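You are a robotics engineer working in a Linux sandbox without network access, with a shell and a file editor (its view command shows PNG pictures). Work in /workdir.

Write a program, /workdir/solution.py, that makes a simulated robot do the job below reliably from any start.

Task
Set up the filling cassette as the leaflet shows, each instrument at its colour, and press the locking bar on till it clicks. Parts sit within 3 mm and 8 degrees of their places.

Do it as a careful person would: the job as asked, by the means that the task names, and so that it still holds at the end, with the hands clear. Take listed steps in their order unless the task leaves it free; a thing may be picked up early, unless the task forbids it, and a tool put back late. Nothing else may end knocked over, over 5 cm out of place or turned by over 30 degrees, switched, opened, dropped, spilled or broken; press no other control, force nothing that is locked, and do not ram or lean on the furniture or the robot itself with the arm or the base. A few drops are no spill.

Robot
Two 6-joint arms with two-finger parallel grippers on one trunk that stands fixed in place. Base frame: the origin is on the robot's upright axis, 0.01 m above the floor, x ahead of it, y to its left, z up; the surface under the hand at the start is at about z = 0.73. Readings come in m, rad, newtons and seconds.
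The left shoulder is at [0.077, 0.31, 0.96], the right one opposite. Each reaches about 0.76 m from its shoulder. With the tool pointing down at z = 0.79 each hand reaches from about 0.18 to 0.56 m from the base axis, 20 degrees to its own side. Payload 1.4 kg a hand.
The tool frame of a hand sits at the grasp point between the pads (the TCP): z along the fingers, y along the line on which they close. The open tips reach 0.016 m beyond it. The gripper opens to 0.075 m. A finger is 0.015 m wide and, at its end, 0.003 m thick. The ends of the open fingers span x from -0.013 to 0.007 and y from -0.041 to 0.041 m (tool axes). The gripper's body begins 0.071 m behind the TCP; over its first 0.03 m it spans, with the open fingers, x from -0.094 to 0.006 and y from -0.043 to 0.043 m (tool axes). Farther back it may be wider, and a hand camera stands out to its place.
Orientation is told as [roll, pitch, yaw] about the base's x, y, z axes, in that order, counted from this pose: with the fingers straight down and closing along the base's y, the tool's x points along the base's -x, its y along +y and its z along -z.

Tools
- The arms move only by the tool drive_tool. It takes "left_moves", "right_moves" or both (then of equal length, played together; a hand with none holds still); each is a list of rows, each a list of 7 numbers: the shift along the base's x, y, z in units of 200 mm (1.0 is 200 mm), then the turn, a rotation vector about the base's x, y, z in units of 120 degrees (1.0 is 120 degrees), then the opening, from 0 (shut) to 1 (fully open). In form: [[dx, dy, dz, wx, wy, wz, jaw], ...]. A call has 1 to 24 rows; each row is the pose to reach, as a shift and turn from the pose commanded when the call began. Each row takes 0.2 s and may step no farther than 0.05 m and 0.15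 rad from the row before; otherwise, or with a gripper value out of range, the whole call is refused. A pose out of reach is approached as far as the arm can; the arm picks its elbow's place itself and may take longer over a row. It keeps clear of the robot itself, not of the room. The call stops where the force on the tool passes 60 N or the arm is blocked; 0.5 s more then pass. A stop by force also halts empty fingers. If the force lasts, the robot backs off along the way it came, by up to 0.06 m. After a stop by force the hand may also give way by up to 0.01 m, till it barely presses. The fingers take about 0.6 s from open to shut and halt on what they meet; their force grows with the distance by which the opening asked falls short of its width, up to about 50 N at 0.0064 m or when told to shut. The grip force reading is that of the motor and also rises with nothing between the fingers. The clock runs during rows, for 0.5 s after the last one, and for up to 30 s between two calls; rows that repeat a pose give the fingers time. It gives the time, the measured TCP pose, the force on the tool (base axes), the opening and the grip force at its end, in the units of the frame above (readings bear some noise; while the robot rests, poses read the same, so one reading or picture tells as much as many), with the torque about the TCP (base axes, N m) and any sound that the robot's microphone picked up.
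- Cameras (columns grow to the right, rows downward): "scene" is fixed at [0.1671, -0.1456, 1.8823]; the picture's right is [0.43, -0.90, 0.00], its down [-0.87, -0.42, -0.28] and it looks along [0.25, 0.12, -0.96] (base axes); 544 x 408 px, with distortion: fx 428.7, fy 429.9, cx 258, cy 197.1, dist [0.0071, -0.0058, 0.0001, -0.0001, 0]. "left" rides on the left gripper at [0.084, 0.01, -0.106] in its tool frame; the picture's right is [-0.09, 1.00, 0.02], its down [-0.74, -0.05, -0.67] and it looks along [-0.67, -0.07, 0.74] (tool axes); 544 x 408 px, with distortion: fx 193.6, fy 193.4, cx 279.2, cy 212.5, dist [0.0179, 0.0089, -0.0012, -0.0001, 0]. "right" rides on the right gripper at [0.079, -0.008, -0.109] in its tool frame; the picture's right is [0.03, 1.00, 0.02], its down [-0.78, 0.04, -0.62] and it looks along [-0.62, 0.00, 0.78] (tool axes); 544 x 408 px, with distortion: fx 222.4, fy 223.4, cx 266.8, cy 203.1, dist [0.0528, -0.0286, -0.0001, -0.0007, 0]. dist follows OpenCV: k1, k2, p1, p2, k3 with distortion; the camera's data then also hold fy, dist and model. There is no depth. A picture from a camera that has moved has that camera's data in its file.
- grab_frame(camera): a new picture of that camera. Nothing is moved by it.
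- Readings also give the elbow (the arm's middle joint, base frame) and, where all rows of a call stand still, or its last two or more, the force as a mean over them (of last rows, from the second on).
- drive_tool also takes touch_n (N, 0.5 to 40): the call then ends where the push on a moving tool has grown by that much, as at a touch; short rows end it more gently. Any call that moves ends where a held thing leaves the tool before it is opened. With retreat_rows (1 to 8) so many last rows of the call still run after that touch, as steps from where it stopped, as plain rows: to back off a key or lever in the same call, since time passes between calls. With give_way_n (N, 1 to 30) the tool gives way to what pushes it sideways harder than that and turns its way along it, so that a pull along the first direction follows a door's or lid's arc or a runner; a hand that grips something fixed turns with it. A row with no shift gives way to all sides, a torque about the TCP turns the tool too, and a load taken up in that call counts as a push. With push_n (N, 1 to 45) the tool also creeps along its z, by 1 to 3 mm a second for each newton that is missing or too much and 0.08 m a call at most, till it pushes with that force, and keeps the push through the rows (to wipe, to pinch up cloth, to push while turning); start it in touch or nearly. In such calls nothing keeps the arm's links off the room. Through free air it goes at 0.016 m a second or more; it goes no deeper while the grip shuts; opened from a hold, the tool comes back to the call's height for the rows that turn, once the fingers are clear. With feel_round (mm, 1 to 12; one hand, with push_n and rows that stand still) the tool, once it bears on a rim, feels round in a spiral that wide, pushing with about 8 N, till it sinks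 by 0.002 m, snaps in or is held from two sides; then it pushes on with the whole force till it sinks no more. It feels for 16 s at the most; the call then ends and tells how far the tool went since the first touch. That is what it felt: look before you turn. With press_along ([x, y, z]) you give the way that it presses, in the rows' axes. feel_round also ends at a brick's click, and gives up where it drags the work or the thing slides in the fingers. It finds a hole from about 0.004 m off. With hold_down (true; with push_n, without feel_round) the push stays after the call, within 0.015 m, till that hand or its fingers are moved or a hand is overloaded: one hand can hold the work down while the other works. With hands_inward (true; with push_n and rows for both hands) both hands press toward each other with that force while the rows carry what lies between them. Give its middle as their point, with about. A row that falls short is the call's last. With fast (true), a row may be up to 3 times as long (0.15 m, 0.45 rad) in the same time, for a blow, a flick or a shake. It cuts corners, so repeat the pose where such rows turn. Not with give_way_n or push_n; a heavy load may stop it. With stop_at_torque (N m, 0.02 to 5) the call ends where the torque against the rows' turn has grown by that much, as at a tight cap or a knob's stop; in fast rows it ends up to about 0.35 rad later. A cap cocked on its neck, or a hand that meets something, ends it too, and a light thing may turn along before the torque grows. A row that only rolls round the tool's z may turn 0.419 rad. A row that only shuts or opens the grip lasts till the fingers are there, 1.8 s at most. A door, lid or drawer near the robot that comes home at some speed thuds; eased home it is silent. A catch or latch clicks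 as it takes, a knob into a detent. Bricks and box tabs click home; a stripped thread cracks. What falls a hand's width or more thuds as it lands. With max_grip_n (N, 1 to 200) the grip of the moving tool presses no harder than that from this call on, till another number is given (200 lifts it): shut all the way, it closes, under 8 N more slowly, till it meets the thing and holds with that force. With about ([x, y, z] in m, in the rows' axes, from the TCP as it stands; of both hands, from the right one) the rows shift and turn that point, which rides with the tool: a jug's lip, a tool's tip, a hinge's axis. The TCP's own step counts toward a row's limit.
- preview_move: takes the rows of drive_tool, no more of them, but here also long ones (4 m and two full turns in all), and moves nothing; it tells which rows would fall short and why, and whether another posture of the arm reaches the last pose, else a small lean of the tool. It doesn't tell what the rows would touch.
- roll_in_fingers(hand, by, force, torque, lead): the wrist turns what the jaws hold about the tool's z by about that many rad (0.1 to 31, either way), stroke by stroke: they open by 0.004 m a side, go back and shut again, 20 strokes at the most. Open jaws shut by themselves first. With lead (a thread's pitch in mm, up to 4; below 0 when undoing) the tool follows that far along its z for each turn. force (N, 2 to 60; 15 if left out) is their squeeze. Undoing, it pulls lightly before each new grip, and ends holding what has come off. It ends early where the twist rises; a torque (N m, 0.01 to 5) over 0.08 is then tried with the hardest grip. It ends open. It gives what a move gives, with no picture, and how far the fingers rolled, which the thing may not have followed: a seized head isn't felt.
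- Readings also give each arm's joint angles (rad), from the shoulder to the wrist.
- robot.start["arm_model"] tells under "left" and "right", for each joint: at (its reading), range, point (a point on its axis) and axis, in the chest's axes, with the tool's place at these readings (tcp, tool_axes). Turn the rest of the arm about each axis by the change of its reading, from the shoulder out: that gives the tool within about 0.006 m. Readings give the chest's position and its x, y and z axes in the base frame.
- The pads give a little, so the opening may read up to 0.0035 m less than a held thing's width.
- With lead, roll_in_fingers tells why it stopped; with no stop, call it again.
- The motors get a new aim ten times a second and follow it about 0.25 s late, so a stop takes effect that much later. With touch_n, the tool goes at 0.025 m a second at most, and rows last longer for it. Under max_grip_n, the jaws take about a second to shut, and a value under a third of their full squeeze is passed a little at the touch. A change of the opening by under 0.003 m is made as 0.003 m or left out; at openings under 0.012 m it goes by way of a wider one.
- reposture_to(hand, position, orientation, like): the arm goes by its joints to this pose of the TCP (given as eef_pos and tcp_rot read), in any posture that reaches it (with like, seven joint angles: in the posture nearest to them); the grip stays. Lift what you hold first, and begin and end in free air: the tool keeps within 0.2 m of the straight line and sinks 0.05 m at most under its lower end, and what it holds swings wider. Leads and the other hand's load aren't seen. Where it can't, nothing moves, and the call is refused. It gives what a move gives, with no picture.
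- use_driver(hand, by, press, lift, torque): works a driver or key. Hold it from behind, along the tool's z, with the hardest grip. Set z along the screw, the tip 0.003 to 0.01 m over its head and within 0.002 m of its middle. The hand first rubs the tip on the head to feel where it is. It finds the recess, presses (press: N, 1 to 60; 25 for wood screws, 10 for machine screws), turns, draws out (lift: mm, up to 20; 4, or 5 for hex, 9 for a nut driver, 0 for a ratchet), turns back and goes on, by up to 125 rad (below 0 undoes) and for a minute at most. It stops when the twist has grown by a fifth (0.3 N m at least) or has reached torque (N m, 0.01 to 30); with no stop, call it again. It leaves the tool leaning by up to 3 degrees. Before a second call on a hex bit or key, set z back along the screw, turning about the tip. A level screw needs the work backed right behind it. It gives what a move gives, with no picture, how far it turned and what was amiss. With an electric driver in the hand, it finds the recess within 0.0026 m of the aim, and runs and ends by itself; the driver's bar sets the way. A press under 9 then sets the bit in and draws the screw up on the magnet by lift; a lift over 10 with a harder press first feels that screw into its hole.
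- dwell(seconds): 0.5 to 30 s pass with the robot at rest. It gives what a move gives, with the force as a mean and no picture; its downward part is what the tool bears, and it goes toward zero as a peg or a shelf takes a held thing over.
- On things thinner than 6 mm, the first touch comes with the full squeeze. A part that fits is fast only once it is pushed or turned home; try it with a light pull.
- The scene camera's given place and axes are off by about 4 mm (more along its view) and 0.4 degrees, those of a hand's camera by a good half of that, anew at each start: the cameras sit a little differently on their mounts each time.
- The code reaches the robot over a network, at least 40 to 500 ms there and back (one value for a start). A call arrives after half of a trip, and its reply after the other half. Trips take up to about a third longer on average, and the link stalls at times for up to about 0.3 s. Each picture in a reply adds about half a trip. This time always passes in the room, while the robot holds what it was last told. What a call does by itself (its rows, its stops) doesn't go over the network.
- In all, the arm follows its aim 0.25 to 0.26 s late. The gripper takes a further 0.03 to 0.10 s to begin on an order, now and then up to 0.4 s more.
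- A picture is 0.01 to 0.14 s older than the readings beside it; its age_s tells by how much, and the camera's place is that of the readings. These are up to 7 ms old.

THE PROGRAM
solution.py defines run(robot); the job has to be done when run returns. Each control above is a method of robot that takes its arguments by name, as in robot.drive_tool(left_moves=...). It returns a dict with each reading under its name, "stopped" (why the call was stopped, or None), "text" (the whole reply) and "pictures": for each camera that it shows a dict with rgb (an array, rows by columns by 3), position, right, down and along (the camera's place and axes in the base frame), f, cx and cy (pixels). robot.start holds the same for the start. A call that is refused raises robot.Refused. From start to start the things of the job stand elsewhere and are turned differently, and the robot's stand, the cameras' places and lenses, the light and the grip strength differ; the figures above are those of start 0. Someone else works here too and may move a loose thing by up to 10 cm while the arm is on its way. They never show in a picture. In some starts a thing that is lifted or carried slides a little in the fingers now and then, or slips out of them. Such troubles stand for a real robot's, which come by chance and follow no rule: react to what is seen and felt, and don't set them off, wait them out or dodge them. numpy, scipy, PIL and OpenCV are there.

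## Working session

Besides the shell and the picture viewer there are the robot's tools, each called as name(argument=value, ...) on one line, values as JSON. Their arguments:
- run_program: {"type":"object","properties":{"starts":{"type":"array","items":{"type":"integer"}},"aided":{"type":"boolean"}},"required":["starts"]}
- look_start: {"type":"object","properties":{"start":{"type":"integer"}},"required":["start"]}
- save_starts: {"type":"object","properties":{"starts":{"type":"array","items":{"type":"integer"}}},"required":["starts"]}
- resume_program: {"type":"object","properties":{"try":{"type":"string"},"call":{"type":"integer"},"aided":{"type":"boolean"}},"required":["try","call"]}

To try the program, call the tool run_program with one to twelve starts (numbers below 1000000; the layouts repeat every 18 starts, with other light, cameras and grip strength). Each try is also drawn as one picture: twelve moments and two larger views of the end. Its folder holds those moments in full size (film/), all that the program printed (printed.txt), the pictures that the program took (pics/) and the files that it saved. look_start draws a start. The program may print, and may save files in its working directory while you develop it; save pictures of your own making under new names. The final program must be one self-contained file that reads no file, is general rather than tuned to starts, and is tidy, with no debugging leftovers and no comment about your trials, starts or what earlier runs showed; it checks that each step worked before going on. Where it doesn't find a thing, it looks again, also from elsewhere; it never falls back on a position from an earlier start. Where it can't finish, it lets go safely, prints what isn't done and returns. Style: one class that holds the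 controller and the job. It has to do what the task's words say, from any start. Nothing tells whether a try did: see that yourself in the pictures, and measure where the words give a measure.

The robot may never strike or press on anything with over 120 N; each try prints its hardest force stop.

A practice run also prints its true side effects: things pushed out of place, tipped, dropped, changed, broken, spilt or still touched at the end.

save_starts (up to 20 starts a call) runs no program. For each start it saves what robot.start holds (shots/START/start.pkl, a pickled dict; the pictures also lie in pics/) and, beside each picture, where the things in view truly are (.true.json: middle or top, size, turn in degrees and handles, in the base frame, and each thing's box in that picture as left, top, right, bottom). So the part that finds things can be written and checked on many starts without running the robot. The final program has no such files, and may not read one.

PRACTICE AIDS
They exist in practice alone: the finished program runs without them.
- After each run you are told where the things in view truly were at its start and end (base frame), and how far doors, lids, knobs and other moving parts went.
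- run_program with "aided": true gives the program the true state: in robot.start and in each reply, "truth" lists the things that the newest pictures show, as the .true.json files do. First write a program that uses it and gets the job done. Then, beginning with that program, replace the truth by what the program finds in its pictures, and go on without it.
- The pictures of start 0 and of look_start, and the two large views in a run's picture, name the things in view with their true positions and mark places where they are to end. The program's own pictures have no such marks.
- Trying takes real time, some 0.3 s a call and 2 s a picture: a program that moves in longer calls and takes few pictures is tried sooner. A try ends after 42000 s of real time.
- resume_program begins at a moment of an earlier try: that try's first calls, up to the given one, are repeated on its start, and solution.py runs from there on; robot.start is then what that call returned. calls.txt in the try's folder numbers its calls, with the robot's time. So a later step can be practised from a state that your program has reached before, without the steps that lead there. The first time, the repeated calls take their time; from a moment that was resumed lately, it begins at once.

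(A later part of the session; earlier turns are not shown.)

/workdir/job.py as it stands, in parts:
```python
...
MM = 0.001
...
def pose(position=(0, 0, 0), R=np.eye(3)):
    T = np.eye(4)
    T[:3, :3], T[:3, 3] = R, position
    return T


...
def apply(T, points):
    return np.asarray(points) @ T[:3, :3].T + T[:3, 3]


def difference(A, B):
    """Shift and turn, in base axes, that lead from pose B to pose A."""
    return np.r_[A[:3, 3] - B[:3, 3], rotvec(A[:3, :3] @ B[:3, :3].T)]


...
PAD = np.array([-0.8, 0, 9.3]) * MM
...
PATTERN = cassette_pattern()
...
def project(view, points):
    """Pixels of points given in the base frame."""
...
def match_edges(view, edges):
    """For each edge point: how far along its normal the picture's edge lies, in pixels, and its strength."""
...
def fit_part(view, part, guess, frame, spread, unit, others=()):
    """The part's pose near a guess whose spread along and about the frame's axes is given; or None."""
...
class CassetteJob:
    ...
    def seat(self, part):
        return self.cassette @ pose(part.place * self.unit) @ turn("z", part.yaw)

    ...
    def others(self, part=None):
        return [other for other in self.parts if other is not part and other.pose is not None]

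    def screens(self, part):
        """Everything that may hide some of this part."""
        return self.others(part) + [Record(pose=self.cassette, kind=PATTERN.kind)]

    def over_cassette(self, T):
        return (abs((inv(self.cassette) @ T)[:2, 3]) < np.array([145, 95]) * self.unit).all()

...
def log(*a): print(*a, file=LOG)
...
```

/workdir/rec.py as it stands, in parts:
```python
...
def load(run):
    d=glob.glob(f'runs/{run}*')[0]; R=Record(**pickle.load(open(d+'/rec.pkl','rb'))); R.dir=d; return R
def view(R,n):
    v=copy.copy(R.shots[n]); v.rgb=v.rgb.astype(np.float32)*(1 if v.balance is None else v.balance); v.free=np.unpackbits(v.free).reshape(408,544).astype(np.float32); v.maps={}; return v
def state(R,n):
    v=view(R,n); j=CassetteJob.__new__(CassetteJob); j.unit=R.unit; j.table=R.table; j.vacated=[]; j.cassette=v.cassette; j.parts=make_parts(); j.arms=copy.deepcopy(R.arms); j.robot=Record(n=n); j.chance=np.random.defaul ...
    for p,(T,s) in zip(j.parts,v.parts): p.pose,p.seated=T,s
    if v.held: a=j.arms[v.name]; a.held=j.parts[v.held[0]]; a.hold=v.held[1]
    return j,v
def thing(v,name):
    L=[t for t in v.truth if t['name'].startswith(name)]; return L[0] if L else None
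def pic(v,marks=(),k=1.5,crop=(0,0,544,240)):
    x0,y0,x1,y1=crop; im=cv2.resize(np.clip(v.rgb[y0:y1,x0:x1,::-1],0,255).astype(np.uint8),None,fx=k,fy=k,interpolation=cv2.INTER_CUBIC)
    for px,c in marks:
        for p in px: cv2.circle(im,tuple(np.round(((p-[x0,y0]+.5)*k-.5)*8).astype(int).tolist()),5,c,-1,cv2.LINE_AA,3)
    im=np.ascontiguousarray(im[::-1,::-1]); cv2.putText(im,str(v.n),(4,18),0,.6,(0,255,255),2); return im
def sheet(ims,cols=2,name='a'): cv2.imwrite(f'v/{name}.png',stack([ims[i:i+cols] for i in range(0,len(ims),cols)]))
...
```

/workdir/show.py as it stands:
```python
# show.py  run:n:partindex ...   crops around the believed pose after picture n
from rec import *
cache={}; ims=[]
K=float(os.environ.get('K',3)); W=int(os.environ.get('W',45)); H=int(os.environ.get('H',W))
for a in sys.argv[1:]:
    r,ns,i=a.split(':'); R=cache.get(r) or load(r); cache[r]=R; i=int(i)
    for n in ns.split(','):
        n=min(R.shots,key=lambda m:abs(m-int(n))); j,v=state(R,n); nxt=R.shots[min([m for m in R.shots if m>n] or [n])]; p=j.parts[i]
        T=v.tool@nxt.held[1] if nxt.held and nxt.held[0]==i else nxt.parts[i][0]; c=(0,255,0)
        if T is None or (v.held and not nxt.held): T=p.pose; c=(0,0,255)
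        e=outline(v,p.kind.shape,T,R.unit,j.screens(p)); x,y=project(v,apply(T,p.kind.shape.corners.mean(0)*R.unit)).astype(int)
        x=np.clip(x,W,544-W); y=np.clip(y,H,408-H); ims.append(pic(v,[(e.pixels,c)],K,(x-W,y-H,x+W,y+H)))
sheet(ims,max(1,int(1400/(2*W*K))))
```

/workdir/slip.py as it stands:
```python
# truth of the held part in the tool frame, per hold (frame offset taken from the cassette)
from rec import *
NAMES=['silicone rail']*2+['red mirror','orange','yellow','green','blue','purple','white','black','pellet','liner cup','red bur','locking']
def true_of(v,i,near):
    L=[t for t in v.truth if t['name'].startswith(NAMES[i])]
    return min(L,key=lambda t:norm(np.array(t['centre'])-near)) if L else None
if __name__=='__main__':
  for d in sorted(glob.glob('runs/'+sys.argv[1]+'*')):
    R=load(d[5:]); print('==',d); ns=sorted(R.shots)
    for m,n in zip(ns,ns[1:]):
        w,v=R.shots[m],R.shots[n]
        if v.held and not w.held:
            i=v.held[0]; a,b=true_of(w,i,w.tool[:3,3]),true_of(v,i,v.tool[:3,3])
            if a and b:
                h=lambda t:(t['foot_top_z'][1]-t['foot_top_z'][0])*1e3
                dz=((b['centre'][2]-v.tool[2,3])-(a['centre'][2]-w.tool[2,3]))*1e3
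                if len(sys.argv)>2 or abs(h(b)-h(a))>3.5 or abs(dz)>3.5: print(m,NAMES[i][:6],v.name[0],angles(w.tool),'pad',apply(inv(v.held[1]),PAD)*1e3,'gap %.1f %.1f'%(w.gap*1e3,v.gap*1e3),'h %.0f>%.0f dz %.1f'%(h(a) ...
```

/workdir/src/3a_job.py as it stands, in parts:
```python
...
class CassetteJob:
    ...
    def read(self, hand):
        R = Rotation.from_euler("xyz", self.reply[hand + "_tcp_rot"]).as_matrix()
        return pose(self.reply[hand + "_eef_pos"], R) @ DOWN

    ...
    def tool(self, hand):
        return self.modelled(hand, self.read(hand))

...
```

```bash
cd /workdir && grep "PLAN 389" runs/012_start0/log.txt; python3 - <<'E'
import glob,re
for d in sorted(glob.glob('runs/012*')):
    L=open(d+'/log.txt').read().split('\n')
    for i,l in enumerate(L):
        if 'SLID' in l and 'pellet' not in L[i-1]:
            n=l.split()[1]
            first=[x for x in L[max(0,i-4):i] if x.strip().startswith('fit '+n)]
            f=lambda x:re.sub(r'\s+',' ',x.split('fit '+n)[1]).replace(' instrument','').replace('[ ','[')
            print(d[9:],n,f(first[0]),'=>',f(first[-1]).split(' ',2)[2])
E
```

```text
PLAN 389 black instrument left yaw 5 pitch 25 roll 0 > yaw 7 pitch 25 roll 0 cost 2.2 [-20.7   0.    1. ] 
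start0 168  orange [-0.4 -0.1 0.2 -0.3 1.9 1.5] sh 0.60 e 0.59 t 0.35 f 0.89  => [-2.3 -0.7 1.3 -2.1 16.3 6. ] sh 0.61 e 0.73 t 0.37 f 0.87 
start0 200  yellow [0.1 -0. -0.2 -1.2 11.2 -0.5] sh 0.52 e 0.69 t 0.46 f 0.89  => [0.7 0.4 -5.1 -10.9 83.6 2.9] sh 0.55 e 0.72 t 0.56 f 0.90 
start1 213  green [-0.5 -0.1 0.3 -1.1 4.3 6.4] sh 0.59 e 0.26 t 0.28 f 0.85  => [-4. -0.2 7.8 3. -42.5 -6.5] sh 0.59 e 0.48 t 0.40 f 0.83 
start1 215  green [-0.3 -0.1 0.4 0.4 4. -2.2] sh 0.59 e 0.45 t 0.36 f 0.83  => [-2.9 -0. 5.2 -0. -6.9 -6.3] sh 0.60 e 0.58 t 0.37 f 0.81 
start2 133  orange [-0. -0.1 0.5 1. -7.7 -4.9] sh 0.55 e 0.58 t 0.36 f 0.95  => [-1.6 -0. 2.9 -1.9 16.6 -8.7] sh 0.55 e 0.74 t 0.37 f 0.94 
start3 137  orange [0.2 -0. 0.1 0.1 3. -3.9] sh 0.57 e 0.44 t 0.34 f 0.95  => [-0.1 0.1 2.4 -0.7 -22.8 -2.9] sh 0.54 e 0.55 t 0.36 f 0.95 
start3 166  yellow [-0.4 -0. 0.4 0. 6.9 3.8] sh 0.67 e 0.45 t 0.25 f 0.96  => [-2.9 -0.2 4.8 0.5 13.2 1.3] sh 0.66 e 0.57 t 0.29 f 0.94 
start3 368  black [0.3 -0. 0.6 -0.1 -3.2 -0.4] sh 0.51 e 0.45 t 0.22 f 0.51  => [-3.6 0.1 -9.9 7. 231. 2.7] sh 0.55 e 0.44 t 0.40 f 0.67 
start3 371  black [0. -0. -0.2 1.2 -0.5 -4.7] sh 0.55 e 0.40 t 0.24 f 0.49  => [6.6 0.1 -2.8 1. -0.6 -2.3] sh 0.56 e 0.46 t 0.29 f 0.51 
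start3 419  black [0.4 0. 0.2 0.1 -2.2 1.9] sh 0.54 e 0.51 t 0.19 f 0.51  => [2.6 0. -8.9 2.6 126.3 0.5] sh 0.53 e 0.54 t 0.28 f 0.60 
start3 424  black [-0. -0. -0.1 0. 2.5 -1.4] sh 0.54 e 0.52 t 0.24 f 0.52  => [-0.8 0.1 -5. 2.5 131.1 1.5] sh 0.62 e 0.44 t 0.43 f 0.60 
start3 637  bur stand [-0. -0.1 0.1 20.9 -0.4 0.2] sh 0.44 e 0.65 t 0.69 f 0.94  => stand [-0. -0.4 0.8 30.3 -0.5 0.1] sh 0.44 e 0.70 t 0.79 f 0.94 
start5 160  orange [-0.2 0. 0.2 -0.1 5.9 -2.3] sh 0.56 e 0.57 t 0.36 f 0.92  => [-1.4 0.4 3.9 -0. -0.6 -3.6] sh 0.55 e 0.73 t 0.39 f 0.89 
start5 182  yellow [-0.2 -0. 0.5 0.1 -5.3 -2.1] sh 0.53 e 0.73 t 0.39 f 0.95  => [-1.9 0.2 3. 0.1 -4.2 -3.6] sh 0.53 e 0.84 t 0.40 f 0.92 
start5 296  black [0.1 -0. 0.2 0.1 -6.4 0.1] sh 0.25 e 0.72 t 0.42 f 0.57  => [1.4 -0.2 -0.1 0.7 -24. 0.1] sh 0.25 e 0.79 t 0.45 f 0.57 
start7 210  blue [0.1 -0. 0.5 0.1 -13.5 -2.8] sh 0.55 e 0.49 t 0.31 f 0.84  => [-1.1 0.1 2.6 -0.1 3.3 -4.5] sh 0.54 e 0.55 t 0.38 f 0.82 
start7 258  white [-0.4 0. 0.6 -0. -4.6 -3.1] sh 0.54 e 0.73 t 0.48 f 0.85  => [-2.6 0.3 3.3 -0.5 17.5 -6.1] sh 0.54 e 0.86 t 0.53 f 0.84 
start7 307  black [-0. -0. -0. 0. -2.7 -1.2] sh 0.42 e 0.45 t 0.15 f 0.28  => [-0.4 0. -14.3 -3.8 279.3 1.9] sh 0.52 e 0.40 t 0.34 f 0.39 
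start8 625  liner cup [-0. 0.1 0.2 0.7 -3. -0.1] sh 0.43 e 0.59 t 0.16 f 0.95  => cup [-1.5 -3.7 3.2 -37.5 14.7 0.7] sh 0.53 e 0.60 t 0.28 f 0.93 
start9 213  yellow [0. -0.1 0.9 -2.1 -17.9 -1.2] sh 0.57 e 0.50 t 0.38 f 0.90  => [-1.5 0.1 2. -1.6 -18.4 -3.6] sh 0.60 e 0.60 t 0.43 f 0.89 
start9 344  purple [-0. -0. -0.1 0.1 -2. -1.1] sh 0.49 e 0.45 t 0.31 f 0.85  => [-0.3 -0.2 1.8 -1.9 -23.8 -2.9] sh 0.51 e 0.48 t 0.39 f 0.85 
start9 1248  liner cup [0.1 0.1 0.2 6.2 -4.9 0.3] sh 0.48 e 0.74 t -0.19 f 0.86  => cup [-5.9 -7.8 6.4 -287.9 211. -0.1] sh 0.54 e 0.46 t 0.35 f 0.89 
start9 1343  bur stand [0. 0. 0. 1.3 -8.3 0.1] sh 0.56 e 0.32 t 0.41 f 0.84  => stand [-2.4 -0.2 -1.6 1. 18.2 2.9] sh 0.60 e 0.65 t 0.69 f 0.88 
start9 1360  bur stand [0.1 0. -0.1 3.2 -4. 0.1] sh 0.60 e 0.76 t 0.69 f 0.87  => stand [2.3 0. -1.5 -0.2 -41.3 -0.8] sh 0.63 e 0.83 t 0.75 f 0.88 
```

```bash
cd /workdir && cat e1.py; awk '/PLAN 201 /,/JUDGE/' runs/012_start1/log.txt | cut -c1-150 | head -40
```

```text
# which hold predicts the place after release best
from slip import *
rows=[]
for d in sorted(glob.glob('runs/'+sys.argv[1]+'*')):
    R=load(d[5:]); ns=sorted(R.shots); S=[R.shots[n] for n in ns]
    for k in range(1,len(S)-3):
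        if S[k].held and not S[k-1].held:
            i=S[k].held[0]; e=k
            while S[e+1].held: e+=1
            if i>9 and i!=13 or e+2>=len(S): continue
            j,v=state(R,ns[e+1]); p=j.parts[i]; cas_last=j.cassette; j.cassette=S[e+2].cassette; seat=j.seat(p)
            if norm(difference(p.pose,seat)[:3])>.008: continue
            tp,tc=true_of(S[e+1],i,seat[:3,3]),thing(S[e+1],'filling')
            if not tp or not tc: continue
            # true offset: cassette yaw from the belief
            y=j.levelled(j.cassette,0)[:3,:3]; off=y.T@(np.array(tp['centre'])-tc['centre'])*1e3-p.place*R.unit*1e3
            f=fit_part(v,p,seat,seat,[.0015,.0015,.0002,.001,.001,.015],R.unit,j.screens(p))
            if f is None: continue
            j.cassette=cas_last; s2=j.seat(p); ax=0
            geo=inv(S[k-1].tool)@S[k-1].parts[i][0]; geo0=inv(S[k-1].tool)@S[k-2].parts[i][0]
            pr=[(inv(s2)@S[e].tool@h)[ax,3]*1e3 for h in (S[e].held[1],S[k].held[1],geo,geo0)]; a=(inv(seat)@f.pose)[ax,3]*1e3
            zs=[(inv(s2)@S[e].tool@h)[2,3]*1e3 for h in (S[e].held[1],S[k].held[1],geo,geo0)]
            print(d[-7:],ns[k],NAMES[i][:5],angles(S[e].tool)[-18:],'judged %.1f e%.2f'%(a,f.edge),'err chain,first,geo,hover',np.array(pr)-a,'z',np.array(zs)); 
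            if i>1 and i<10 and f.edge>.45: rows.append(np.array(pr)-a)
print(np.mean(rows,0),np.std(rows,0))
PLAN 201 green instrument left yaw 11 pitch 5 roll 0 > yaw 5 pitch 5 roll 0 cost 1.0 [0. 0. 3.] 
    fit 203 green instrument [-0.9 -6.7  1.8  0.1 -0.3  4.2] sh 1.00 e 0.37 t 0.45 f 0.84 
    fit 203 green instrument [-5.6 -7.6  2.  -0.   0.1  3.7] sh 1.00 e 0.35 t 0.43 f 0.85 
    fit 203 green instrument [  -7.4   -8.     1.6   34.7 -172.5   21.8] sh 1.00 e 0.38 t 0.47 f 0.84 
    fit 203 white instrument [-1.7 -1.4  3.5  0.4 -2.   2.3] sh 1.00 e 0.71 t 0.40 f 0.72 
    fit 205 green instrument [-1.7 -1.1  2.4  0.4 -1.9 -1.5] sh 1.00 e 0.28 t 0.37 f 0.84 
    fit 205 green instrument [-5.2 -2.   1.4  0.1 -0.6 -2.2] sh 1.00 e 0.28 t 0.38 f 0.83 
    fit 205 green instrument [ -1.   -0.8   3.4  16.3 -79.2   7.2] sh 1.00 e 0.34 t 0.35 f 0.82 
   at grasp [-0.  -0.4  0.2 -1.1 -1.3  6.8]
   gap -1.1 32.0
    fit 210 green instrument [-0.5 -0.5  0.3 -2.2  5.2 15.7] sh 0.59 e 0.26 t 0.30 f 0.87 
   bias [-0.4 -0.1  0.5]
    fit 213 green instrument [-0.5 -0.1  0.3 -1.1  4.3  6.4] sh 0.59 e 0.26 t 0.28 f 0.85 
    fit 213 green instrument [ -4.   -0.2   7.8   3.  -42.5  -6.5] sh 0.59 e 0.48 t 0.40 f 0.83 
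   SLID 213
    fit 213 green instrument [-3.3 -0.   5.3  0.2 -6.9 -7.9] sh 0.60 e 0.54 t 0.37 f 0.80 
    cassette [ 0.3  1.1 -0.3 -0.2  0.2  3.7]
   error 213 [ -4.7  -0.2  34.6  -2.6 -41.8 -11.7]
    fit 215 green instrument [-0.3 -0.1  0.4  0.4  4.  -2.2] sh 0.59 e 0.45 t 0.36 f 0.83 
    fit 215 green instrument [-2.9 -0.   5.2 -0.  -6.9 -6.3] sh 0.60 e 0.58 t 0.37 f 0.81 
   SLID 215
    fit 215 green instrument [-0.2 -0.   0.2 -0.2  3.4 -1.1] sh 0.60 e 0.58 t 0.37 f 0.80 
    cassette [ 0.3  0.4  0.  -1.3  1.8  1.7]
   error 215 [ -3.7  -0.2  16.4   4.3 -14.9  -5.9]
    fit 220 green instrument [-0.   0.1  0.1 -1.3  2.   0. ] sh 0.60 e 0.57 t 0.39 f 0.82 
    fit 220 green instrument [-0.2  0.1  0.2 -0.8  5.2  1.1] sh 0.60 e 0.57 t 0.39 f 0.82 
    fit 220 green instrument [-0.2  0.1  0.3 -0.8  5.3  1.1] sh 0.60 e 0.57 t 0.39 f 0.82 
    cassette [ 0.4 -0.2  1.2  0.1 -2.6 -1.5]
   error 220 [-1.   0.8  9.7  0.7  9.8 -1.7]
    fit 226 green instrument [-0.  -0.1  0.1  1.   1.7 -1.7] sh 0.60 e 0.57 t 0.38 f 0.81 
    fit 226 green instrument [-0.1 -0.1  0.1 -0.1  4.3 -3.2] sh 0.59 e 0.58 t 0.39 f 0.81 
    fit 226 green instrument [-0.1 -0.1  0.1 -0.   4.1 -3.1] sh 0.59 e 0.59 t 0.39 f 0.81 
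    cassette [-1.1 -1.1 -0.8  0.9  1.8 -2.1]
   error 226 [ 2.1 -0.2 13.3  1.4 -5.2  0.9]
    fit 228 green instrument [ 0.   0.  -0.  -1.   1.4  0.3] sh 0.60 e 0.60 t 0.37 f 0.82 
    fit 228 green instrument [-0.   0.1 -0.  -0.4  2.3  1. ] sh 0.60 e 0.59 t 0.37 f 0.82 
    fit 228 green instrument [-0.   0.1 -0.  -0.4  2.2  1. ] sh 0.60 e 0.60 t 0.37 f 0.82 
    cassette [-0.4 -0.5  0.4 -0.7 -0.9 -1.7]
   error 228 [ 1.   0.5 11.6  1.1 -2.6  5.2]
    fit 230 green instrument [-0.7  0.  -0.6 -0.9  1.  -1.8] sh 0.60 e 0.53 t 0.42 f 0.81 
```

```bash
cd /workdir && K=2.6 W=65 H=100 python3 show.py 012_start1:205,210,215,230:5; python3 - <<'E'
from rec import *
R=load('012_start1'); print(R.unit,R.table)
for n in (205,210,215,228,230,235): print(n,thing(R.shots[n],'green'),apply(R.shots[n].tool,PAD)*1e3)
E
```

```text
0.0010598419614416578 0.7321530307074066
205 {'name': 'green excavator', 'centre': [0.399, 0.421, 0.754], 'size': [0.011, 0.171, 0.011], 'yaw': -79.0, 'tilt': 6, 'foot_top_z': [0.748, 0.76]} [396.2 434.5 760.6]
210 {'name': 'green excavator', 'centre': [0.399, 0.42, 0.754], 'size': [0.011, 0.171, 0.011], 'yaw': -79.0, 'tilt': 7, 'foot_top_z': [0.748, 0.76]} [394.2 433.6 745.7]
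215 {'name': 'green excavator', 'centre': [0.443, 0.041, 0.769], 'size': [0.011, 0.171, 0.011], 'yaw': -87.0, 'tilt': 9, 'foot_top_z': [0.76, 0.778]} [446.   51.3 761. ]
228 {'name': 'green excavator', 'centre': [0.448, 0.042, 0.764], 'size': [0.011, 0.171, 0.011], 'yaw': -86.0, 'tilt': 9, 'foot_top_z': [0.754, 0.774]} [449.6  50.6 756.9]
230 {'name': 'green excavator', 'centre': [0.448, 0.041, 0.754], 'size': [0.011, 0.171, 0.011], 'yaw': -86.0, 'tilt': 10, 'foot_top_z': [0.748, 0.76]} [448.9  49.3 746. ]
235 {'name': 'green excavator', 'centre': [0.447, 0.041, 0.754], 'size': [0.011, 0.171, 0.011], 'yaw': -86.0, 'tilt': 15, 'foot_top_z': [0.747, 0.76]} [447.5  48.8 815.2]
```

View /workdir/v/a.png

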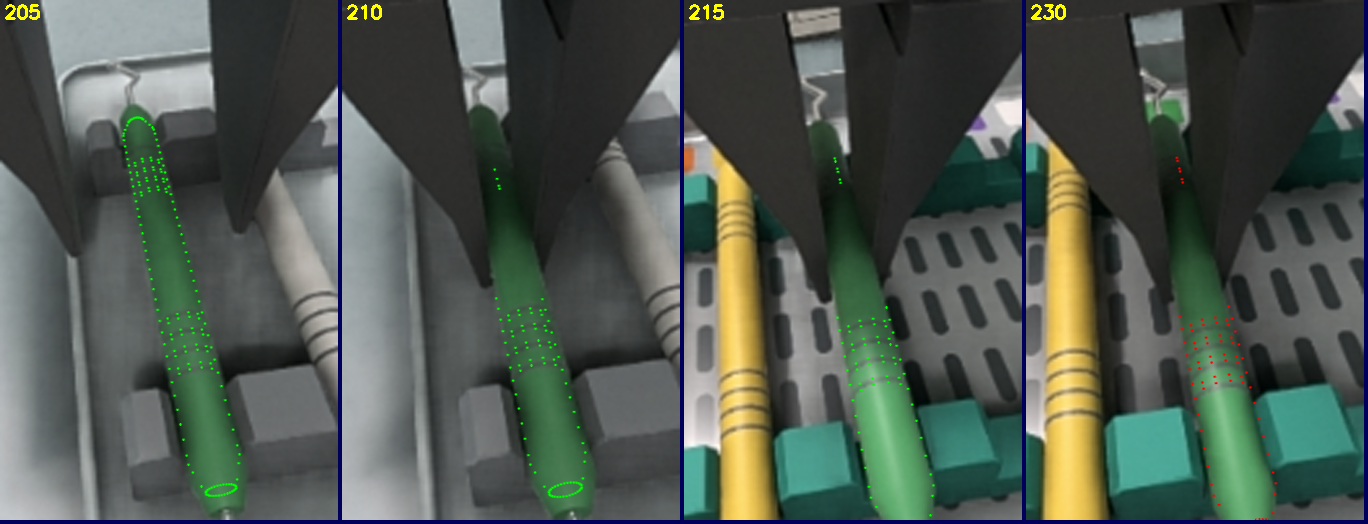

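```bash
cd /workdir && cat > e10.py <<'E'
# true pad height over the handle's axis (from the seat) against planned, held and freely fitted
from slip import *
rows=[]
for d in sorted(glob.glob('runs/'+sys.argv[1]+'*')):
    R=load(d[5:]); ns=sorted(R.shots); S=[R.shots[n] for n in ns]; out=''
    for k in range(1,len(S)-3):
        if S[k].held and not S[k-1].held:
            i=S[k].held[0]; e=k
            while e+2<len(S) and S[e+1].held: e+=1
            if not 1<i<10 or e+2>=len(S) or e==k: continue
            j,_=state(R,ns[e+1]); p=j.parts[i]; seat=j.seat(p)
            if p.pose is None or norm(difference(p.pose,seat)[:3])>.008 or j.over_cassette(S[k-1].parts[i][0]): continue
            a,b=true_of(S[e],i,seat[:3,3]),true_of(S[e+1],i,seat[:3,3])
            if not a or not b: continue
            true=apply(inv(seat)@S[e].tool,PAD)[2]-(a['centre'][2]-b['centre'][2])
            plan=apply(inv(S[k-1].parts[i][0])@S[k-1].tool,PAD)[2]
            held=apply(inv(p.pose)@S[e].tool,PAD)[2]
            v=view(R,ns[e]); g=p.pose
            for sl in (.004,.004): 
                f=fit_part(v,p,g,v.tool@pose(PAD),[sl,.0006,sl,.01,.05,.01],R.unit,j.screens(p)); g=f.pose
            free=apply(inv(g)@v.tool,PAD)[2]
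            rows.append([true-plan,true-held,true-free]); out+=' | %s%s %.0f %.0f %.0f'%(NAMES[i][:2],S[k].name[0].upper(),*(np.array(rows[-1])*1e3))
    print(d[-2:],out)
print(np.mean(rows,0)*1e3,np.std(rows,0)*1e3)
E
python3 e10.py 012
```

```text
t0  | orR -1 1 1 | yeR -0 -3 -2 | grR -1 -0 1 | blL 2 1 -0 | puR -2 -1 0 | whL 1 1 -2 | blR 1 1 3
t1  | reL 0 1 1 | orL -1 -0 1 | yeL -1 -0 1 | grL -11 1 -2 | blL 0 1 2 | puL 1 1 1 | whL -1 1 1 | blL -0 0 2
t2  | reL 1 1 2 | orL -1 1 1 | yeL -1 0 1 | grL -1 -1 -2 | blL 1 1 -1 | puL -1 0 -2 | whL -0 0 -1 | blL 1 1 1
t3  | reL -2 -1 0 | orL -2 1 2 | yeR -4 2 1 | grL -1 -0 -2 | blL -1 -1 -1 | puR -1 -1 -2 | whL 1 1 2 | blR -7 -16 -16
t4  | reL -2 -1 1 | orL -0 -0 -3 | yeL 1 1 1 | grL -2 -2 -4 | blL -1 -1 -3 | puL -1 -1 -1 | whL -0 1 1 | blL -2 -2 -3
t5  | reL 0 0 1 | orL -4 -0 -0 | yeL -4 0 1 | grL -2 -2 0 | blL -2 -1 0 | puL -1 -1 1 | whL -1 -0 1 | blL -1 -2 -1
t6  | reL 2 1 0 | orL 0 1 1 | yeL 1 1 2 | grL -0 -0 -0 | blL -1 -0 0 | puL -1 -0 -0 | whL -0 0 0 | blL -0 0 -1
t7  | reL 1 1 1 | orL -1 -1 0 | yeL -1 -0 0 | grL -4 -3 -3 | blL -4 -0 0 | puL -1 -1 -2 | whL -3 1 1 | blL -2 -1 -1
t8  | reL 0 1 1 | orL -1 0 1 | yeL 0 1 2 | grL -1 -0 1 | blL -0 1 1 | puR -4 -2 0 | whL 1 1 1 | blL -1 -1 3
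t9  | reL -3 -3 2 | orL -2 -1 -0 | yeL -4 -0 -1 | grL -2 -1 -1 | blL -1 -1 0 | puR -6 -4 -0 | whL 1 1 -0 | blR -0 -0 1
[-1.2 -0.3 -0.1] [2.  2.1 2.3]
```

```bash
cd /workdir && cat > e11.py <<'E'
from rec import *
def marks(view,guess,shift,unit,others):
    fit = fit_part(view, PATTERN, guess, view.tool, [shift] * 3 + [2.5 * shift] * 3, unit, others)
    if fit is None: return None
    edges = fit.edges; points = apply(inv(fit.pose), edges.points) / unit; out=[]
    for axis in fit.pose[:3, :2].T:
        flow = project(view, edges.points + MM * axis) - edges.pixels
        weights = edges.weights * ((flow * edges.normals).sum(1) / norm(flow, axis=1)) ** 2
        weights *= (points[:, 2] > 1) | (abs(points[:, 1]) > 70)
        out.append(weights @ edges.match/(weights.sum() + 5))
    return fit,out
if __name__=='__main__':
  ims=[]
  for a in sys.argv[1:]:
    r,ns=a.split(':'); R=load(r)
    for n in map(int,ns.split(',')):
        j,v=state(R,n); f,o=marks(v,j.cassette,.0025,R.unit,j.others()); print(r,n,v.name,'%.2f'%f.edge,'%.2f %.2f'%tuple(o),difference(f.pose,j.cassette)*1e3)
        e=f.edges; ims.append(pic(v,[(e.pixels[e.match>.4],(0,255,0)),(e.pixels[e.match<=.4],(0,0,255))][:int(os.environ.get('M',2))],1.25,(0,0,544,260)))
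  sheet(ims,2)
E
M=0 python3 e11.py 012_start8:149,302,308,364 012_start3:430 012_start9:1263; grep -c "cassette None" runs/012*/log.txt
```

```text
012_start8 149 right 0.60 0.52 0.24 [ 1.8  1.   2.2 -0.4 -4.4  3.1]
012_start8 302 right 0.56 0.47 0.29 [ 3.3  1.7  2.3 -0.5 -3.6  4.4]
012_start8 308 right 0.58 0.47 0.28 [-1.7  4.  -0.3  3.6  1.9  7.3]
012_start8 364 right 0.55 0.46 0.29 [ 3.9  2.3  0.2  2.2 -3.7  3.6]
012_start3 430 right 0.54 0.16 0.46 [ 3.8  0.  -1.2 -0.5 -5.6 -0.7]
runs/012_start0/log.txt:9
runs/012_start1/log.txt:4
runs/012_start2/log.txt:0
runs/012_start3/log.txt:5
runs/012_start4/log.txt:0
runs/012_start5/log.txt:0
runs/012_start6/log.txt:0
runs/012_start7/log.txt:0
runs/012_start8/log.txt:12
runs/012_start9/log.txt:3Traceback (most recent call last):
  File "/workdir/e11.py", line 17, in <module>
    j,v=state(R,n); f,o=marks(v,j.cassette,.0025,R.unit,j.others()); print(r,n,v.name,'%.2f'%f.edge,'%.2f %.2f'%tuple(o),difference(f.pose,j.cassette)*1e3)
                    ^^^
TypeError: cannot unpack non-iterable NoneType object
```

View /workdir/v/a.png

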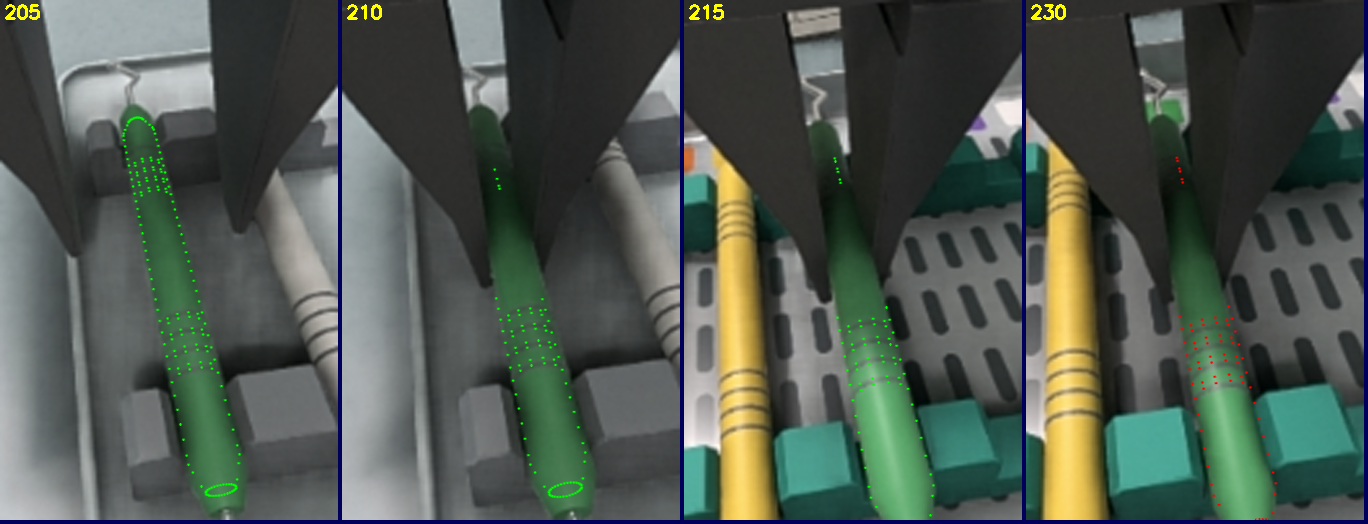

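```bash
cd /workdir && cat > e12.py <<'E'
from rec import *
import re
def sc(view,fit,unit):
    edges = fit.edges
    points = apply(inv(fit.pose), edges.points) / unit
    marks = edges.weights * ((points[:, 2] > 1) | (abs(points[:, 1]) > 70))
    scores = []
    for step in ((0,0),(10,0),(-10,0),(20,0),(-20,0),(0,20),(0,-20)):
        moved = Record(pixels=project(view, apply(fit.pose, (points + [*step, 0]) * unit)), normals=edges.normals)
        offsets, strength = match_edges(view, moved)
        scores.append(marks @ (strength * np.exp(-(offsets/0.8)**2)) / (marks.sum() + 5))
    return fit.edge,scores[0],max(scores[1:])
A=[];B=[]
for d in sorted(glob.glob('runs/012*')):
    R=load(d[5:]); ns=[int(m) for m in re.findall(r'(?:error|JUDGE) (\d+)',open(d+'/log.txt').read())]; ns=sorted(set(ns))[::5]+{'3':[430],'8':[149,302,308,364]}.get(d[-1],[])
    for n in ns:
        if n not in R.shots: continue
        j,v=state(R,n); nxt=R.shots[min(m for m in R.shots if m>n)]; C=nxt.cassette
        f=fit_part(v,PATTERN,C,v.tool,[.001]*3+[.0025]*3,R.unit,j.others())
        if f: A.append((*sc(v,f,R.unit),int(d[-1]),n))
        s=[(10,0),(-10,0),(0,20),(0,-20),(10,20),(30,0),(-20,20)][n%7]
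        f=fit_part(v,PATTERN,C@pose(np.r_[s,0]*R.unit),v.tool,[.001]*3+[.0025]*3,R.unit,j.others())
        if f: B.append((*sc(v,f,R.unit),int(d[-1]),n,n%7))
A=np.array(A);B=np.array(B); np.set_printoptions(precision=2)
print(len(A),np.percentile(A[:,0],[0,1,5,50]),np.percentile(A[:,1],[0,1,5,50]),np.percentile(A[:,1]/A[:,2],[0,1,5,50]))
print(A[np.argsort(A[:,1]/A[:,2])[:5]])
B=B[B[:,0]>.4]; print(len(B),np.percentile(B[:,1],[50,95,99,100]),np.percentile(B[:,1]/B[:,2],[50,95,99,100])); print(B[np.argsort(-B[:,1]/B[:,2])[:8]])
E
time python3 e12.py
```

```text
238 [0.48 0.5  0.54 0.69] [0.32 0.35 0.41 0.58] [0.99 1.16 1.39 1.72]
[[  0.52   0.5    0.5    3.   430.  ]
 [  0.58   0.4    0.36   8.   314.  ]
 [  0.58   0.4    0.35   8.   308.  ]
 [  0.6    0.52   0.44   3.   371.  ]
 [  0.56   0.4    0.34   8.   302.  ]]
183 [0.27 0.4  0.45 0.49] [0.61 1.01 1.14 1.21]
[[  0.73   0.24   0.2    0.   250.     5.  ]
 [  0.63   0.36   0.31   9.   243.     5.  ]
 [  0.63   0.36   0.32   9.   131.     5.  ]
 [  0.59   0.35   0.31   9.   208.     5.  ]
 [  0.69   0.3    0.28   1.   201.     5.  ]
 [  0.54   0.34   0.32   4.   369.     5.  ]
 [  0.58   0.21   0.2    4.   320.     5.  ]
 [  0.42   0.3    0.29   0.   537.     5.  ]]
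real	1m35.661s
user	3m6.294s
sys	0m0.821s
```

```bash
cd /workdir && awk '/PLAN 146 /,/PLAN 222/' runs/012_start8/log.txt | grep -v "fit \|cassette \[" | cut -c1-170; python3 - <<'E'
from rec import *
R=load('012_start8')
sheet([pic(view(R,n),k=1.25,crop=(0,0,544,300)) for n in (154,156,158,212)],2)
E
```

```text
PLAN 146 red instrument right yaw 6 pitch 25 roll 0 > yaw 5 pitch 25 roll 0 cost 2.1 [-21.1   0.    0.9] 
    cassette None
    cassette None
    cassette None
SETBACK 149 the cassette is not where it was
 search red instrument [419.6  32.3]
    mirror None
 search red instrument [489.6  32.3]
    mirror None
 search red instrument [344.6  32.3]
    mirror -0.10878539
  found 158 red instrument [422.6  31.6 750.4] [0. 0. 1.]
PLAN 158 red instrument right yaw 6 pitch 10 roll 0 > yaw 95 pitch 10 roll 0 cost 7.4 [0.  0.  3.6] [427.4 -62.8 740.4]
PLAN 161 red instrument left yaw 6 pitch 15 roll 0 > yaw -85 pitch 15 roll 0 cost 7.5 [ 0. -0.  4.] [428.5 -62.5 740.8]
   at grasp [-4.8  7.9  8.8 32.7  0.9  0.6]
SETBACK 179 the fingers did not get round the red instrument
   clear [-0.7  0.1 -2.4  4.   3.3 -1.9]
 search red instrument [419.7  31.7]
    mirror None
 search red instrument [489.7  31.7]
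    mirror None
 search red instrument [344.7  31.7]
    mirror -0.055276394
  found 187 red instrument [433.2  26.9 739.4] [-0. -0.  1.]
PLAN 187 red instrument left yaw 5 pitch 15 roll 0 > yaw -85 pitch 15 roll -0 cost 6.5 [0. 0. 4.] [427.1 -63.  739.4]
PLAN 189 red instrument left yaw 6 pitch 25 roll -0 > yaw -85 pitch 25 roll -0 cost 10.1 [13.7 -0.   4.8] [427.8 -66.  739. ]
   at grasp [-0.1 -0.7 -0.1 -9.   1.6  0.7]
   gap -1.3 31.8
   bias [-0. -0.  0.]
   error 203 [  4.5   1.9  24.9   1.6 -10.2  14.3]
   error 207 [-0.2 -0.3 11.3  0.3  2.1 -1.3]
   error 209 [1.8 0.3 2.2 5.7 2.8 2. ]
   down 1.8 2.3 [-2.0, 2.3, 5.3]
   clear [-1.4  1.4 -2.6  2.2  2.6 -1.9]
PLAN 212 red instrument right yaw 95 pitch 10 roll 1 > yaw 4 pitch 10 roll -0 cost 3.1 [-0.   0.   3.6] 
SETBACK 216 no grip brings the red instrument to its place
 search red instrument [429.8 -65.7]
    mirror -0.046389103
  found 218 red instrument [431.  -68.7 740.1] [-0.  0.  1.]
SETBACK 218 no grip brings the red instrument to its place
 search red instrument [431.  -68.7]
    mirror -0.049828768
  found 220 red instrument [430.8 -68.7 739.7] [-0.  0.  1.]
SETBACK 220 no grip brings the red instrument to its place
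 search red instrument [430.8 -68.7]
    mirror -0.054662943
  found 222 red instrument [430.2 -68.5 739.6] [-0.  0.  1.]
SETBACK 222 no grip brings the red instrument to its place
PLAN 222 orange instrument left yaw 10 pitch 5 roll 0 > yaw 5 pitch 5 roll 0 cost 0.1 [ 0.   0.  -0.9] Traceback (most recent call last):
  File "<stdin>", line 3, in <module>
  File "/workdir/rec.py", line 9, in view
    v=copy.copy(R.shots[n]); v.rgb=v.rgb.astype(np.float32)*(1 if v.balance is None else v.balance); v.free=np.unpackbits(v.free).reshape(408,544).astype(np.float32); v.maps={}; return v
                ~~~~~~~^^^
KeyError: 212
```

View /workdir/v/a.png

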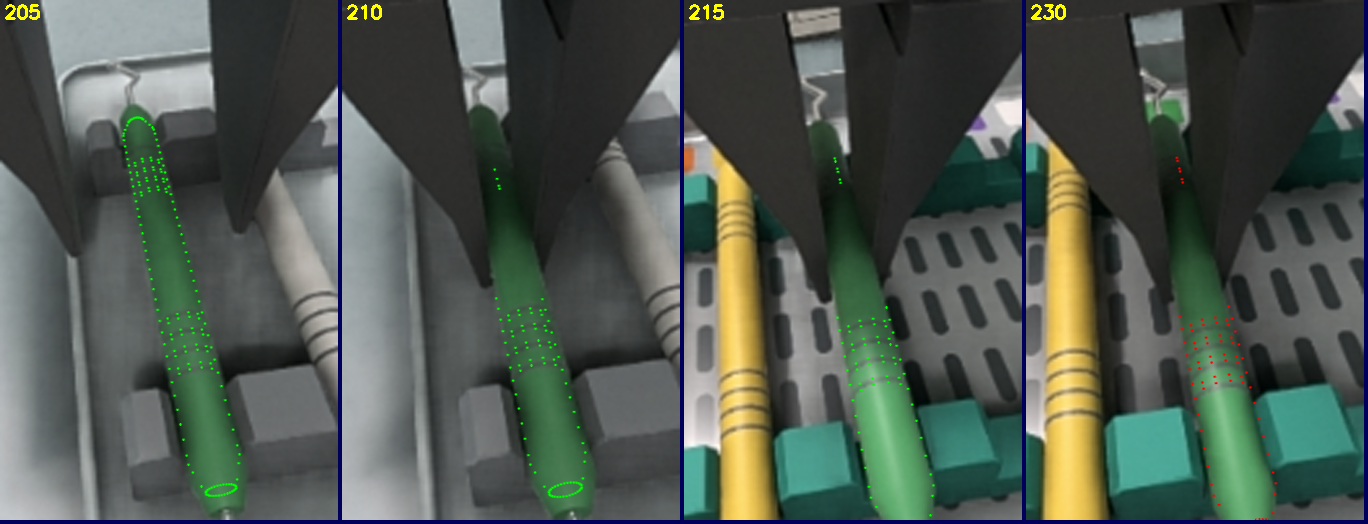

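```bash
cd /workdir && python3 - <<'E'
from rec import *
R=load('012_start8'); print([n for n in R.shots if 140<n<223])
for n in (146,158,161,187,218): print(n,thing(R.shots[n],'red m'),thing(R.shots[n],'fill')['yaw'])
sheet([pic(view(R,n),k=1.25,crop=(0,0,544,300)) for n in (154,158,187,218)],2)
E
awk '/PLAN 158 /,/PLAN 189/' runs/012_start8/log.txt | grep  "fit.*red\|cassette \[" | cut -c1-170
```

```text
[141, 146, 149, 151, 154, 156, 158, 161, 164, 166, 183, 185, 187, 189, 191, 193, 200, 203, 207, 209, 216, 218, 220, 222]
146 {'name': 'red mirror', 'centre': [0.428, 0.038, 0.753], 'size': [0.021, 0.174, 0.011], 'yaw': -83.0, 'tilt': 15, 'foot_top_z': [0.745, 0.761]} -84.0
158 {'name': 'red mirror', 'centre': [0.428, 0.038, 0.753], 'size': [0.021, 0.174, 0.011], 'yaw': -83.0, 'tilt': 15, 'foot_top_z': [0.745, 0.761]} -84.0
161 {'name': 'red mirror', 'centre': [0.428, 0.038, 0.753], 'size': [0.021, 0.174, 0.011], 'yaw': -83.0, 'tilt': 15, 'foot_top_z': [0.745, 0.761]} -84.0
187 {'name': 'red mirror', 'centre': [0.43, 0.035, 0.753], 'size': [0.021, 0.174, 0.011], 'yaw': -83.0, 'tilt': 15, 'foot_top_z': [0.745, 0.761]} -84.0
218 {'name': 'red mirror', 'centre': [0.44, -0.062, 0.742], 'size': [0.021, 0.174, 0.011], 'yaw': -175.0, 'tilt': 15, 'foot_top_z': [0.734, 0.75]} -85.0
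    cassette [ 1.1  0.3  0.3  3.2 -0.2 -2.3]
    fit 161 red instrument [-3.4  1.7  2.1 -0.   0.2  6.7] sh 1.00 e 0.39 t 0.45 f 0.92 
    fit 161 red instrument [-3.4  1.7  2.1 -0.   0.3  7. ] sh 1.00 e 0.40 t 0.44 f 0.92 
    fit 161 red instrument [-2.8  1.9  1.1  0.5 -4.7  4.7] sh 1.00 e 0.39 t 0.45 f 0.92 
    cassette [-1.5 -0.5 -1.3 -1.4  5.5 -1.4]
    fit 164 red instrument [ 0.6  0.  -1.2 -0.2  2.1 -1.7] sh 1.00 e 0.64 t 0.46 f 0.87 
    fit 166 red instrument [-0.3 -1.3  0.  -0.3  2.9 -4.8] sh 0.98 e 0.50 t 0.35 f 0.85 
    fit 183 red instrument [-2.6 -1.  -0.6 -0.3  2.6 -7.6] sh 0.93 e 0.61 t 0.43 f 0.87 
    fit 183 red instrument [-3.2 -0.9  0.4 -1.7 16.4 -8.7] sh 0.98 e 0.61 t 0.43 f 0.85 
    fit 183 red instrument [   7.8    5.9    2.1    0.2   -0.6 -206.8] sh 0.84 e 0.33 t 0.28 f 0.55 
    fit 183 red instrument [   8.5    6.     3.9   19.5  -60.1 -197.9] sh 0.89 e 0.30 t 0.26 f 0.55 
    fit 183 red instrument [ -11.4   -6.2   -3.6    0.2   -0.6 -217.3] sh 0.97 e 0.42 t 0.32 f 0.78 
    fit 183 red instrument [  -6.8   -7.5  -19.3  -91.1  280.3 -242.1] sh 0.88 e 0.37 t 0.33 f 0.93 
    fit 183 red instrument [  0.4   4.1   1.1  -0.1  -0.4 183.8] sh 0.97 e 0.29 t 0.15 f 0.57 NO
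    fit 183 red instrument [ -4.4   1.6 -11.5  75.  473.7  91.9] sh 0.90 e 0.36 t 0.21 f 0.74 
    fit 183 red instrument [-1.9  0.7  7.5  0.1 -0.8 -8. ] sh 0.89 e 0.59 t 0.41 f 0.90 
    fit 183 red instrument [ -2.6   0.9  10.    2.5 -23.8  -6.3] sh 0.92 e 0.62 t 0.43 f 0.90 
    fit 183 red instrument [  2.2  -0.2   1.2   0.    0.3 141.8] sh 0.88 e 0.30 t 0.17 f 0.73 
    fit 183 red instrument [ -5.9   0.4  -6.5  30.1 286.6 162.6] sh 0.88 e 0.37 t 0.32 f 0.94 
    fit 183 red instrument [   4.4    5.1   -1.6    0.1   -0.2 -194.8] sh 0.75 e 0.31 t 0.22 f 0.56 
    fit 183 red instrument [  -1.3    4.1   -4.5   54.  -166.1 -170.7] sh 0.68 e 0.39 t 0.22 f 0.56 
    fit 183 red instrument [  3.2  -5.4   0.6  -0.   -0.4 225.8] sh 0.66 e 0.39 t 0.23 f 0.55 
    fit 183 red instrument [  0.9  -2.2  -5.4  -4.7 -44.8 121. ] sh 0.59 e 0.33 t 0.14 f 0.49 NO
    fit 185 red instrument [ -8.8  -1.5  -1.1   0.   -0.  -10.1] sh 0.81 e 0.68 t 0.44 f 0.86 
    fit 185 red instrument [ -1.3  -1.   -3.3 -10.2  96.7 -17.7] sh 0.89 e 0.56 t 0.46 f 0.87 
    fit 185 red instrument [   4.7    5.7   -1.2   -0.     0.  -217.3] sh 0.46 e 0.46 t 0.44 f 0.87 
    fit 185 red instrument [   7.8    6.4    2.2   39.9 -122.7 -202.9] sh 0.53 e 0.41 t 0.43 f 0.85 
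    fit 185 red instrument [ -11.9   -6.6   -4.3    0.    -0.  -219.6] sh 0.97 e 0.42 t 0.33 f 0.75 
    fit 185 red instrument [  -6.8   -5.5   -9.7  -20.    61.4 -194.2] sh 0.91 e 0.34 t 0.24 f 0.74 
    fit 185 red instrument [ -5.3  -8.3  -1.   -0.   -0.1 250.5] sh 0.33 e 0.57 t 0.37 f 0.86 
    fit 185 red instrument [ -4.3  -8.5  -4.1  -5.  -31.5 253.2] sh 0.33 e 0.54 t 0.36 f 0.87 
    fit 185 red instrument [ -2.    0.2   1.3  -0.    0.1 -10.9] sh 0.73 e 0.65 t 0.45 f 0.91 
    fit 185 red instrument [ -9.3   0.3  10.    2.9 -28.   -7.5] sh 0.82 e 0.70 t 0.47 f 0.87 
    fit 185 red instrument [  -8.5    3.9    0.9    0.1   -0.3 -219.6] sh 0.39 e 0.46 t 0.44 f 0.90 
    fit 185 red instrument [  -7.8    3.9   -0.9   76.1 -234.3 -192.6] sh 0.40 e 0.51 t 0.44 f 0.89 
    fit 185 red instrument [  -5.2   -4.7   -1.1   -0.     0.1 -217.6] sh 0.87 e 0.39 t 0.29 f 0.78 
    fit 185 red instrument [ -13.5   -6.3   -9.  -102.1  314.3 -242.5] sh 0.81 e 0.38 t 0.38 f 0.93 
    fit 185 red instrument [  0.2   4.4   1.2  -0.   -0.1 225. ] sh 0.59 e 0.32 t 0.17 f 0.56 
    fit 185 red instrument [ -6.7   2.4 -11.9  53.9 253.4 185.4] sh 0.68 e 0.34 t 0.16 f 0.69 
    fit 187 red instrument [ -0.6  -0.7  -0.9  -0.    0.4 -11. ] sh 0.93 e 0.57 t 0.39 f 0.88 
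    fit 187 red instrument [-0.6 -0.6 -0.6  0.9 -8.8 -9.4] sh 0.93 e 0.57 t 0.39 f 0.87 
    fit 187 red instrument [-0.3  0.1  1.5  0.1 -1.1 36.1] sh 0.97 e 0.46 t 0.24 f 0.60 
    fit 187 red instrument [  -0.4    2.3    9.6   11.6 -221.    97.2] sh 1.00 e 0.47 t 0.30 f 0.63 
    fit 187 red instrument [  -7.6   -6.6   -3.5   -0.2    0.5 -229.9] sh 0.96 e 0.47 t 0.30 f 0.75 
    fit 187 red instrument [  -7.8   -9.5  -15.5  -66.   203.3 -272.8] sh 0.84 e 0.40 t 0.33 f 0.92 
    fit 187 red instrument [ -6.6   3.9  -2.8   0.    0.1 233.2] sh 0.95 e 0.46 t 0.29 f 0.69 
    fit 187 red instrument [ -3.1   2.  -10.7  48.1 303.9 138.6] sh 0.90 e 0.40 t 0.32 f 0.85 
    fit 187 red instrument [  2.6   1.2   2.1   0.   -0.4 -12. ] sh 0.66 e 0.57 t 0.40 f 0.89 
    fit 187 red instrument [  3.4   3.1   8.4  -8.3  78.6 -35. ] sh 0.85 e 0.53 t 0.39 f 0.87 
    fit 187 red instrument [ -2.4   1.2   2.9   0.1  -1.3 -19.1] sh 0.91 e 0.44 t 0.18 f 0.59 
    fit 187 red instrument [ -0.8   1.5   3.5   8.3 -79.1  -0.3] sh 0.93 e 0.46 t 0.19 f 0.61 
    fit 187 red instrument [-10.   -0.   -3.4   0.    0.3 178.3] sh 0.86 e 0.37 t 0.28 f 0.82 
    fit 187 red instrument [ -5.   -1.   -8.5  19.1 181.3 126.7] sh 0.84 e 0.36 t 0.32 f 0.90 
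    fit 187 red instrument [ -10.5   -9.1   -5.    -0.3    0.7 -283.5] sh 0.79 e 0.42 t 0.26 f 0.76 
    fit 187 red instrument [  -1.6   -3.3   -5.4  -74.5  194.  -206. ] sh 0.64 e 0.39 t 0.19 f 0.61 
    cassette [ 0.6 -2.9 -0.5  0.4  0.2 -3.7]
    fit 189 red instrument [-4.1  7.   2.6  0.  -0.   8.2] sh 0.83 e 0.55 t 0.38 f 0.93 
```

View /workdir/v/a.png

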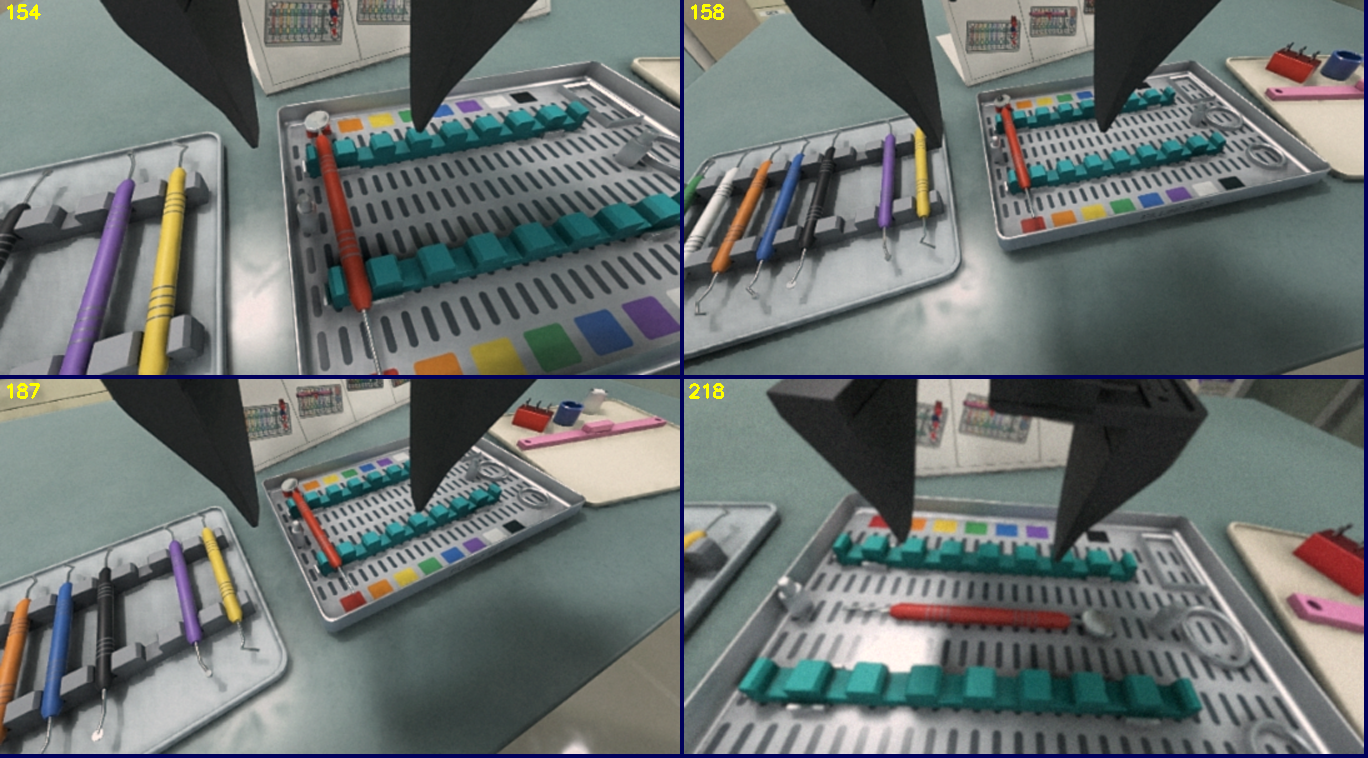

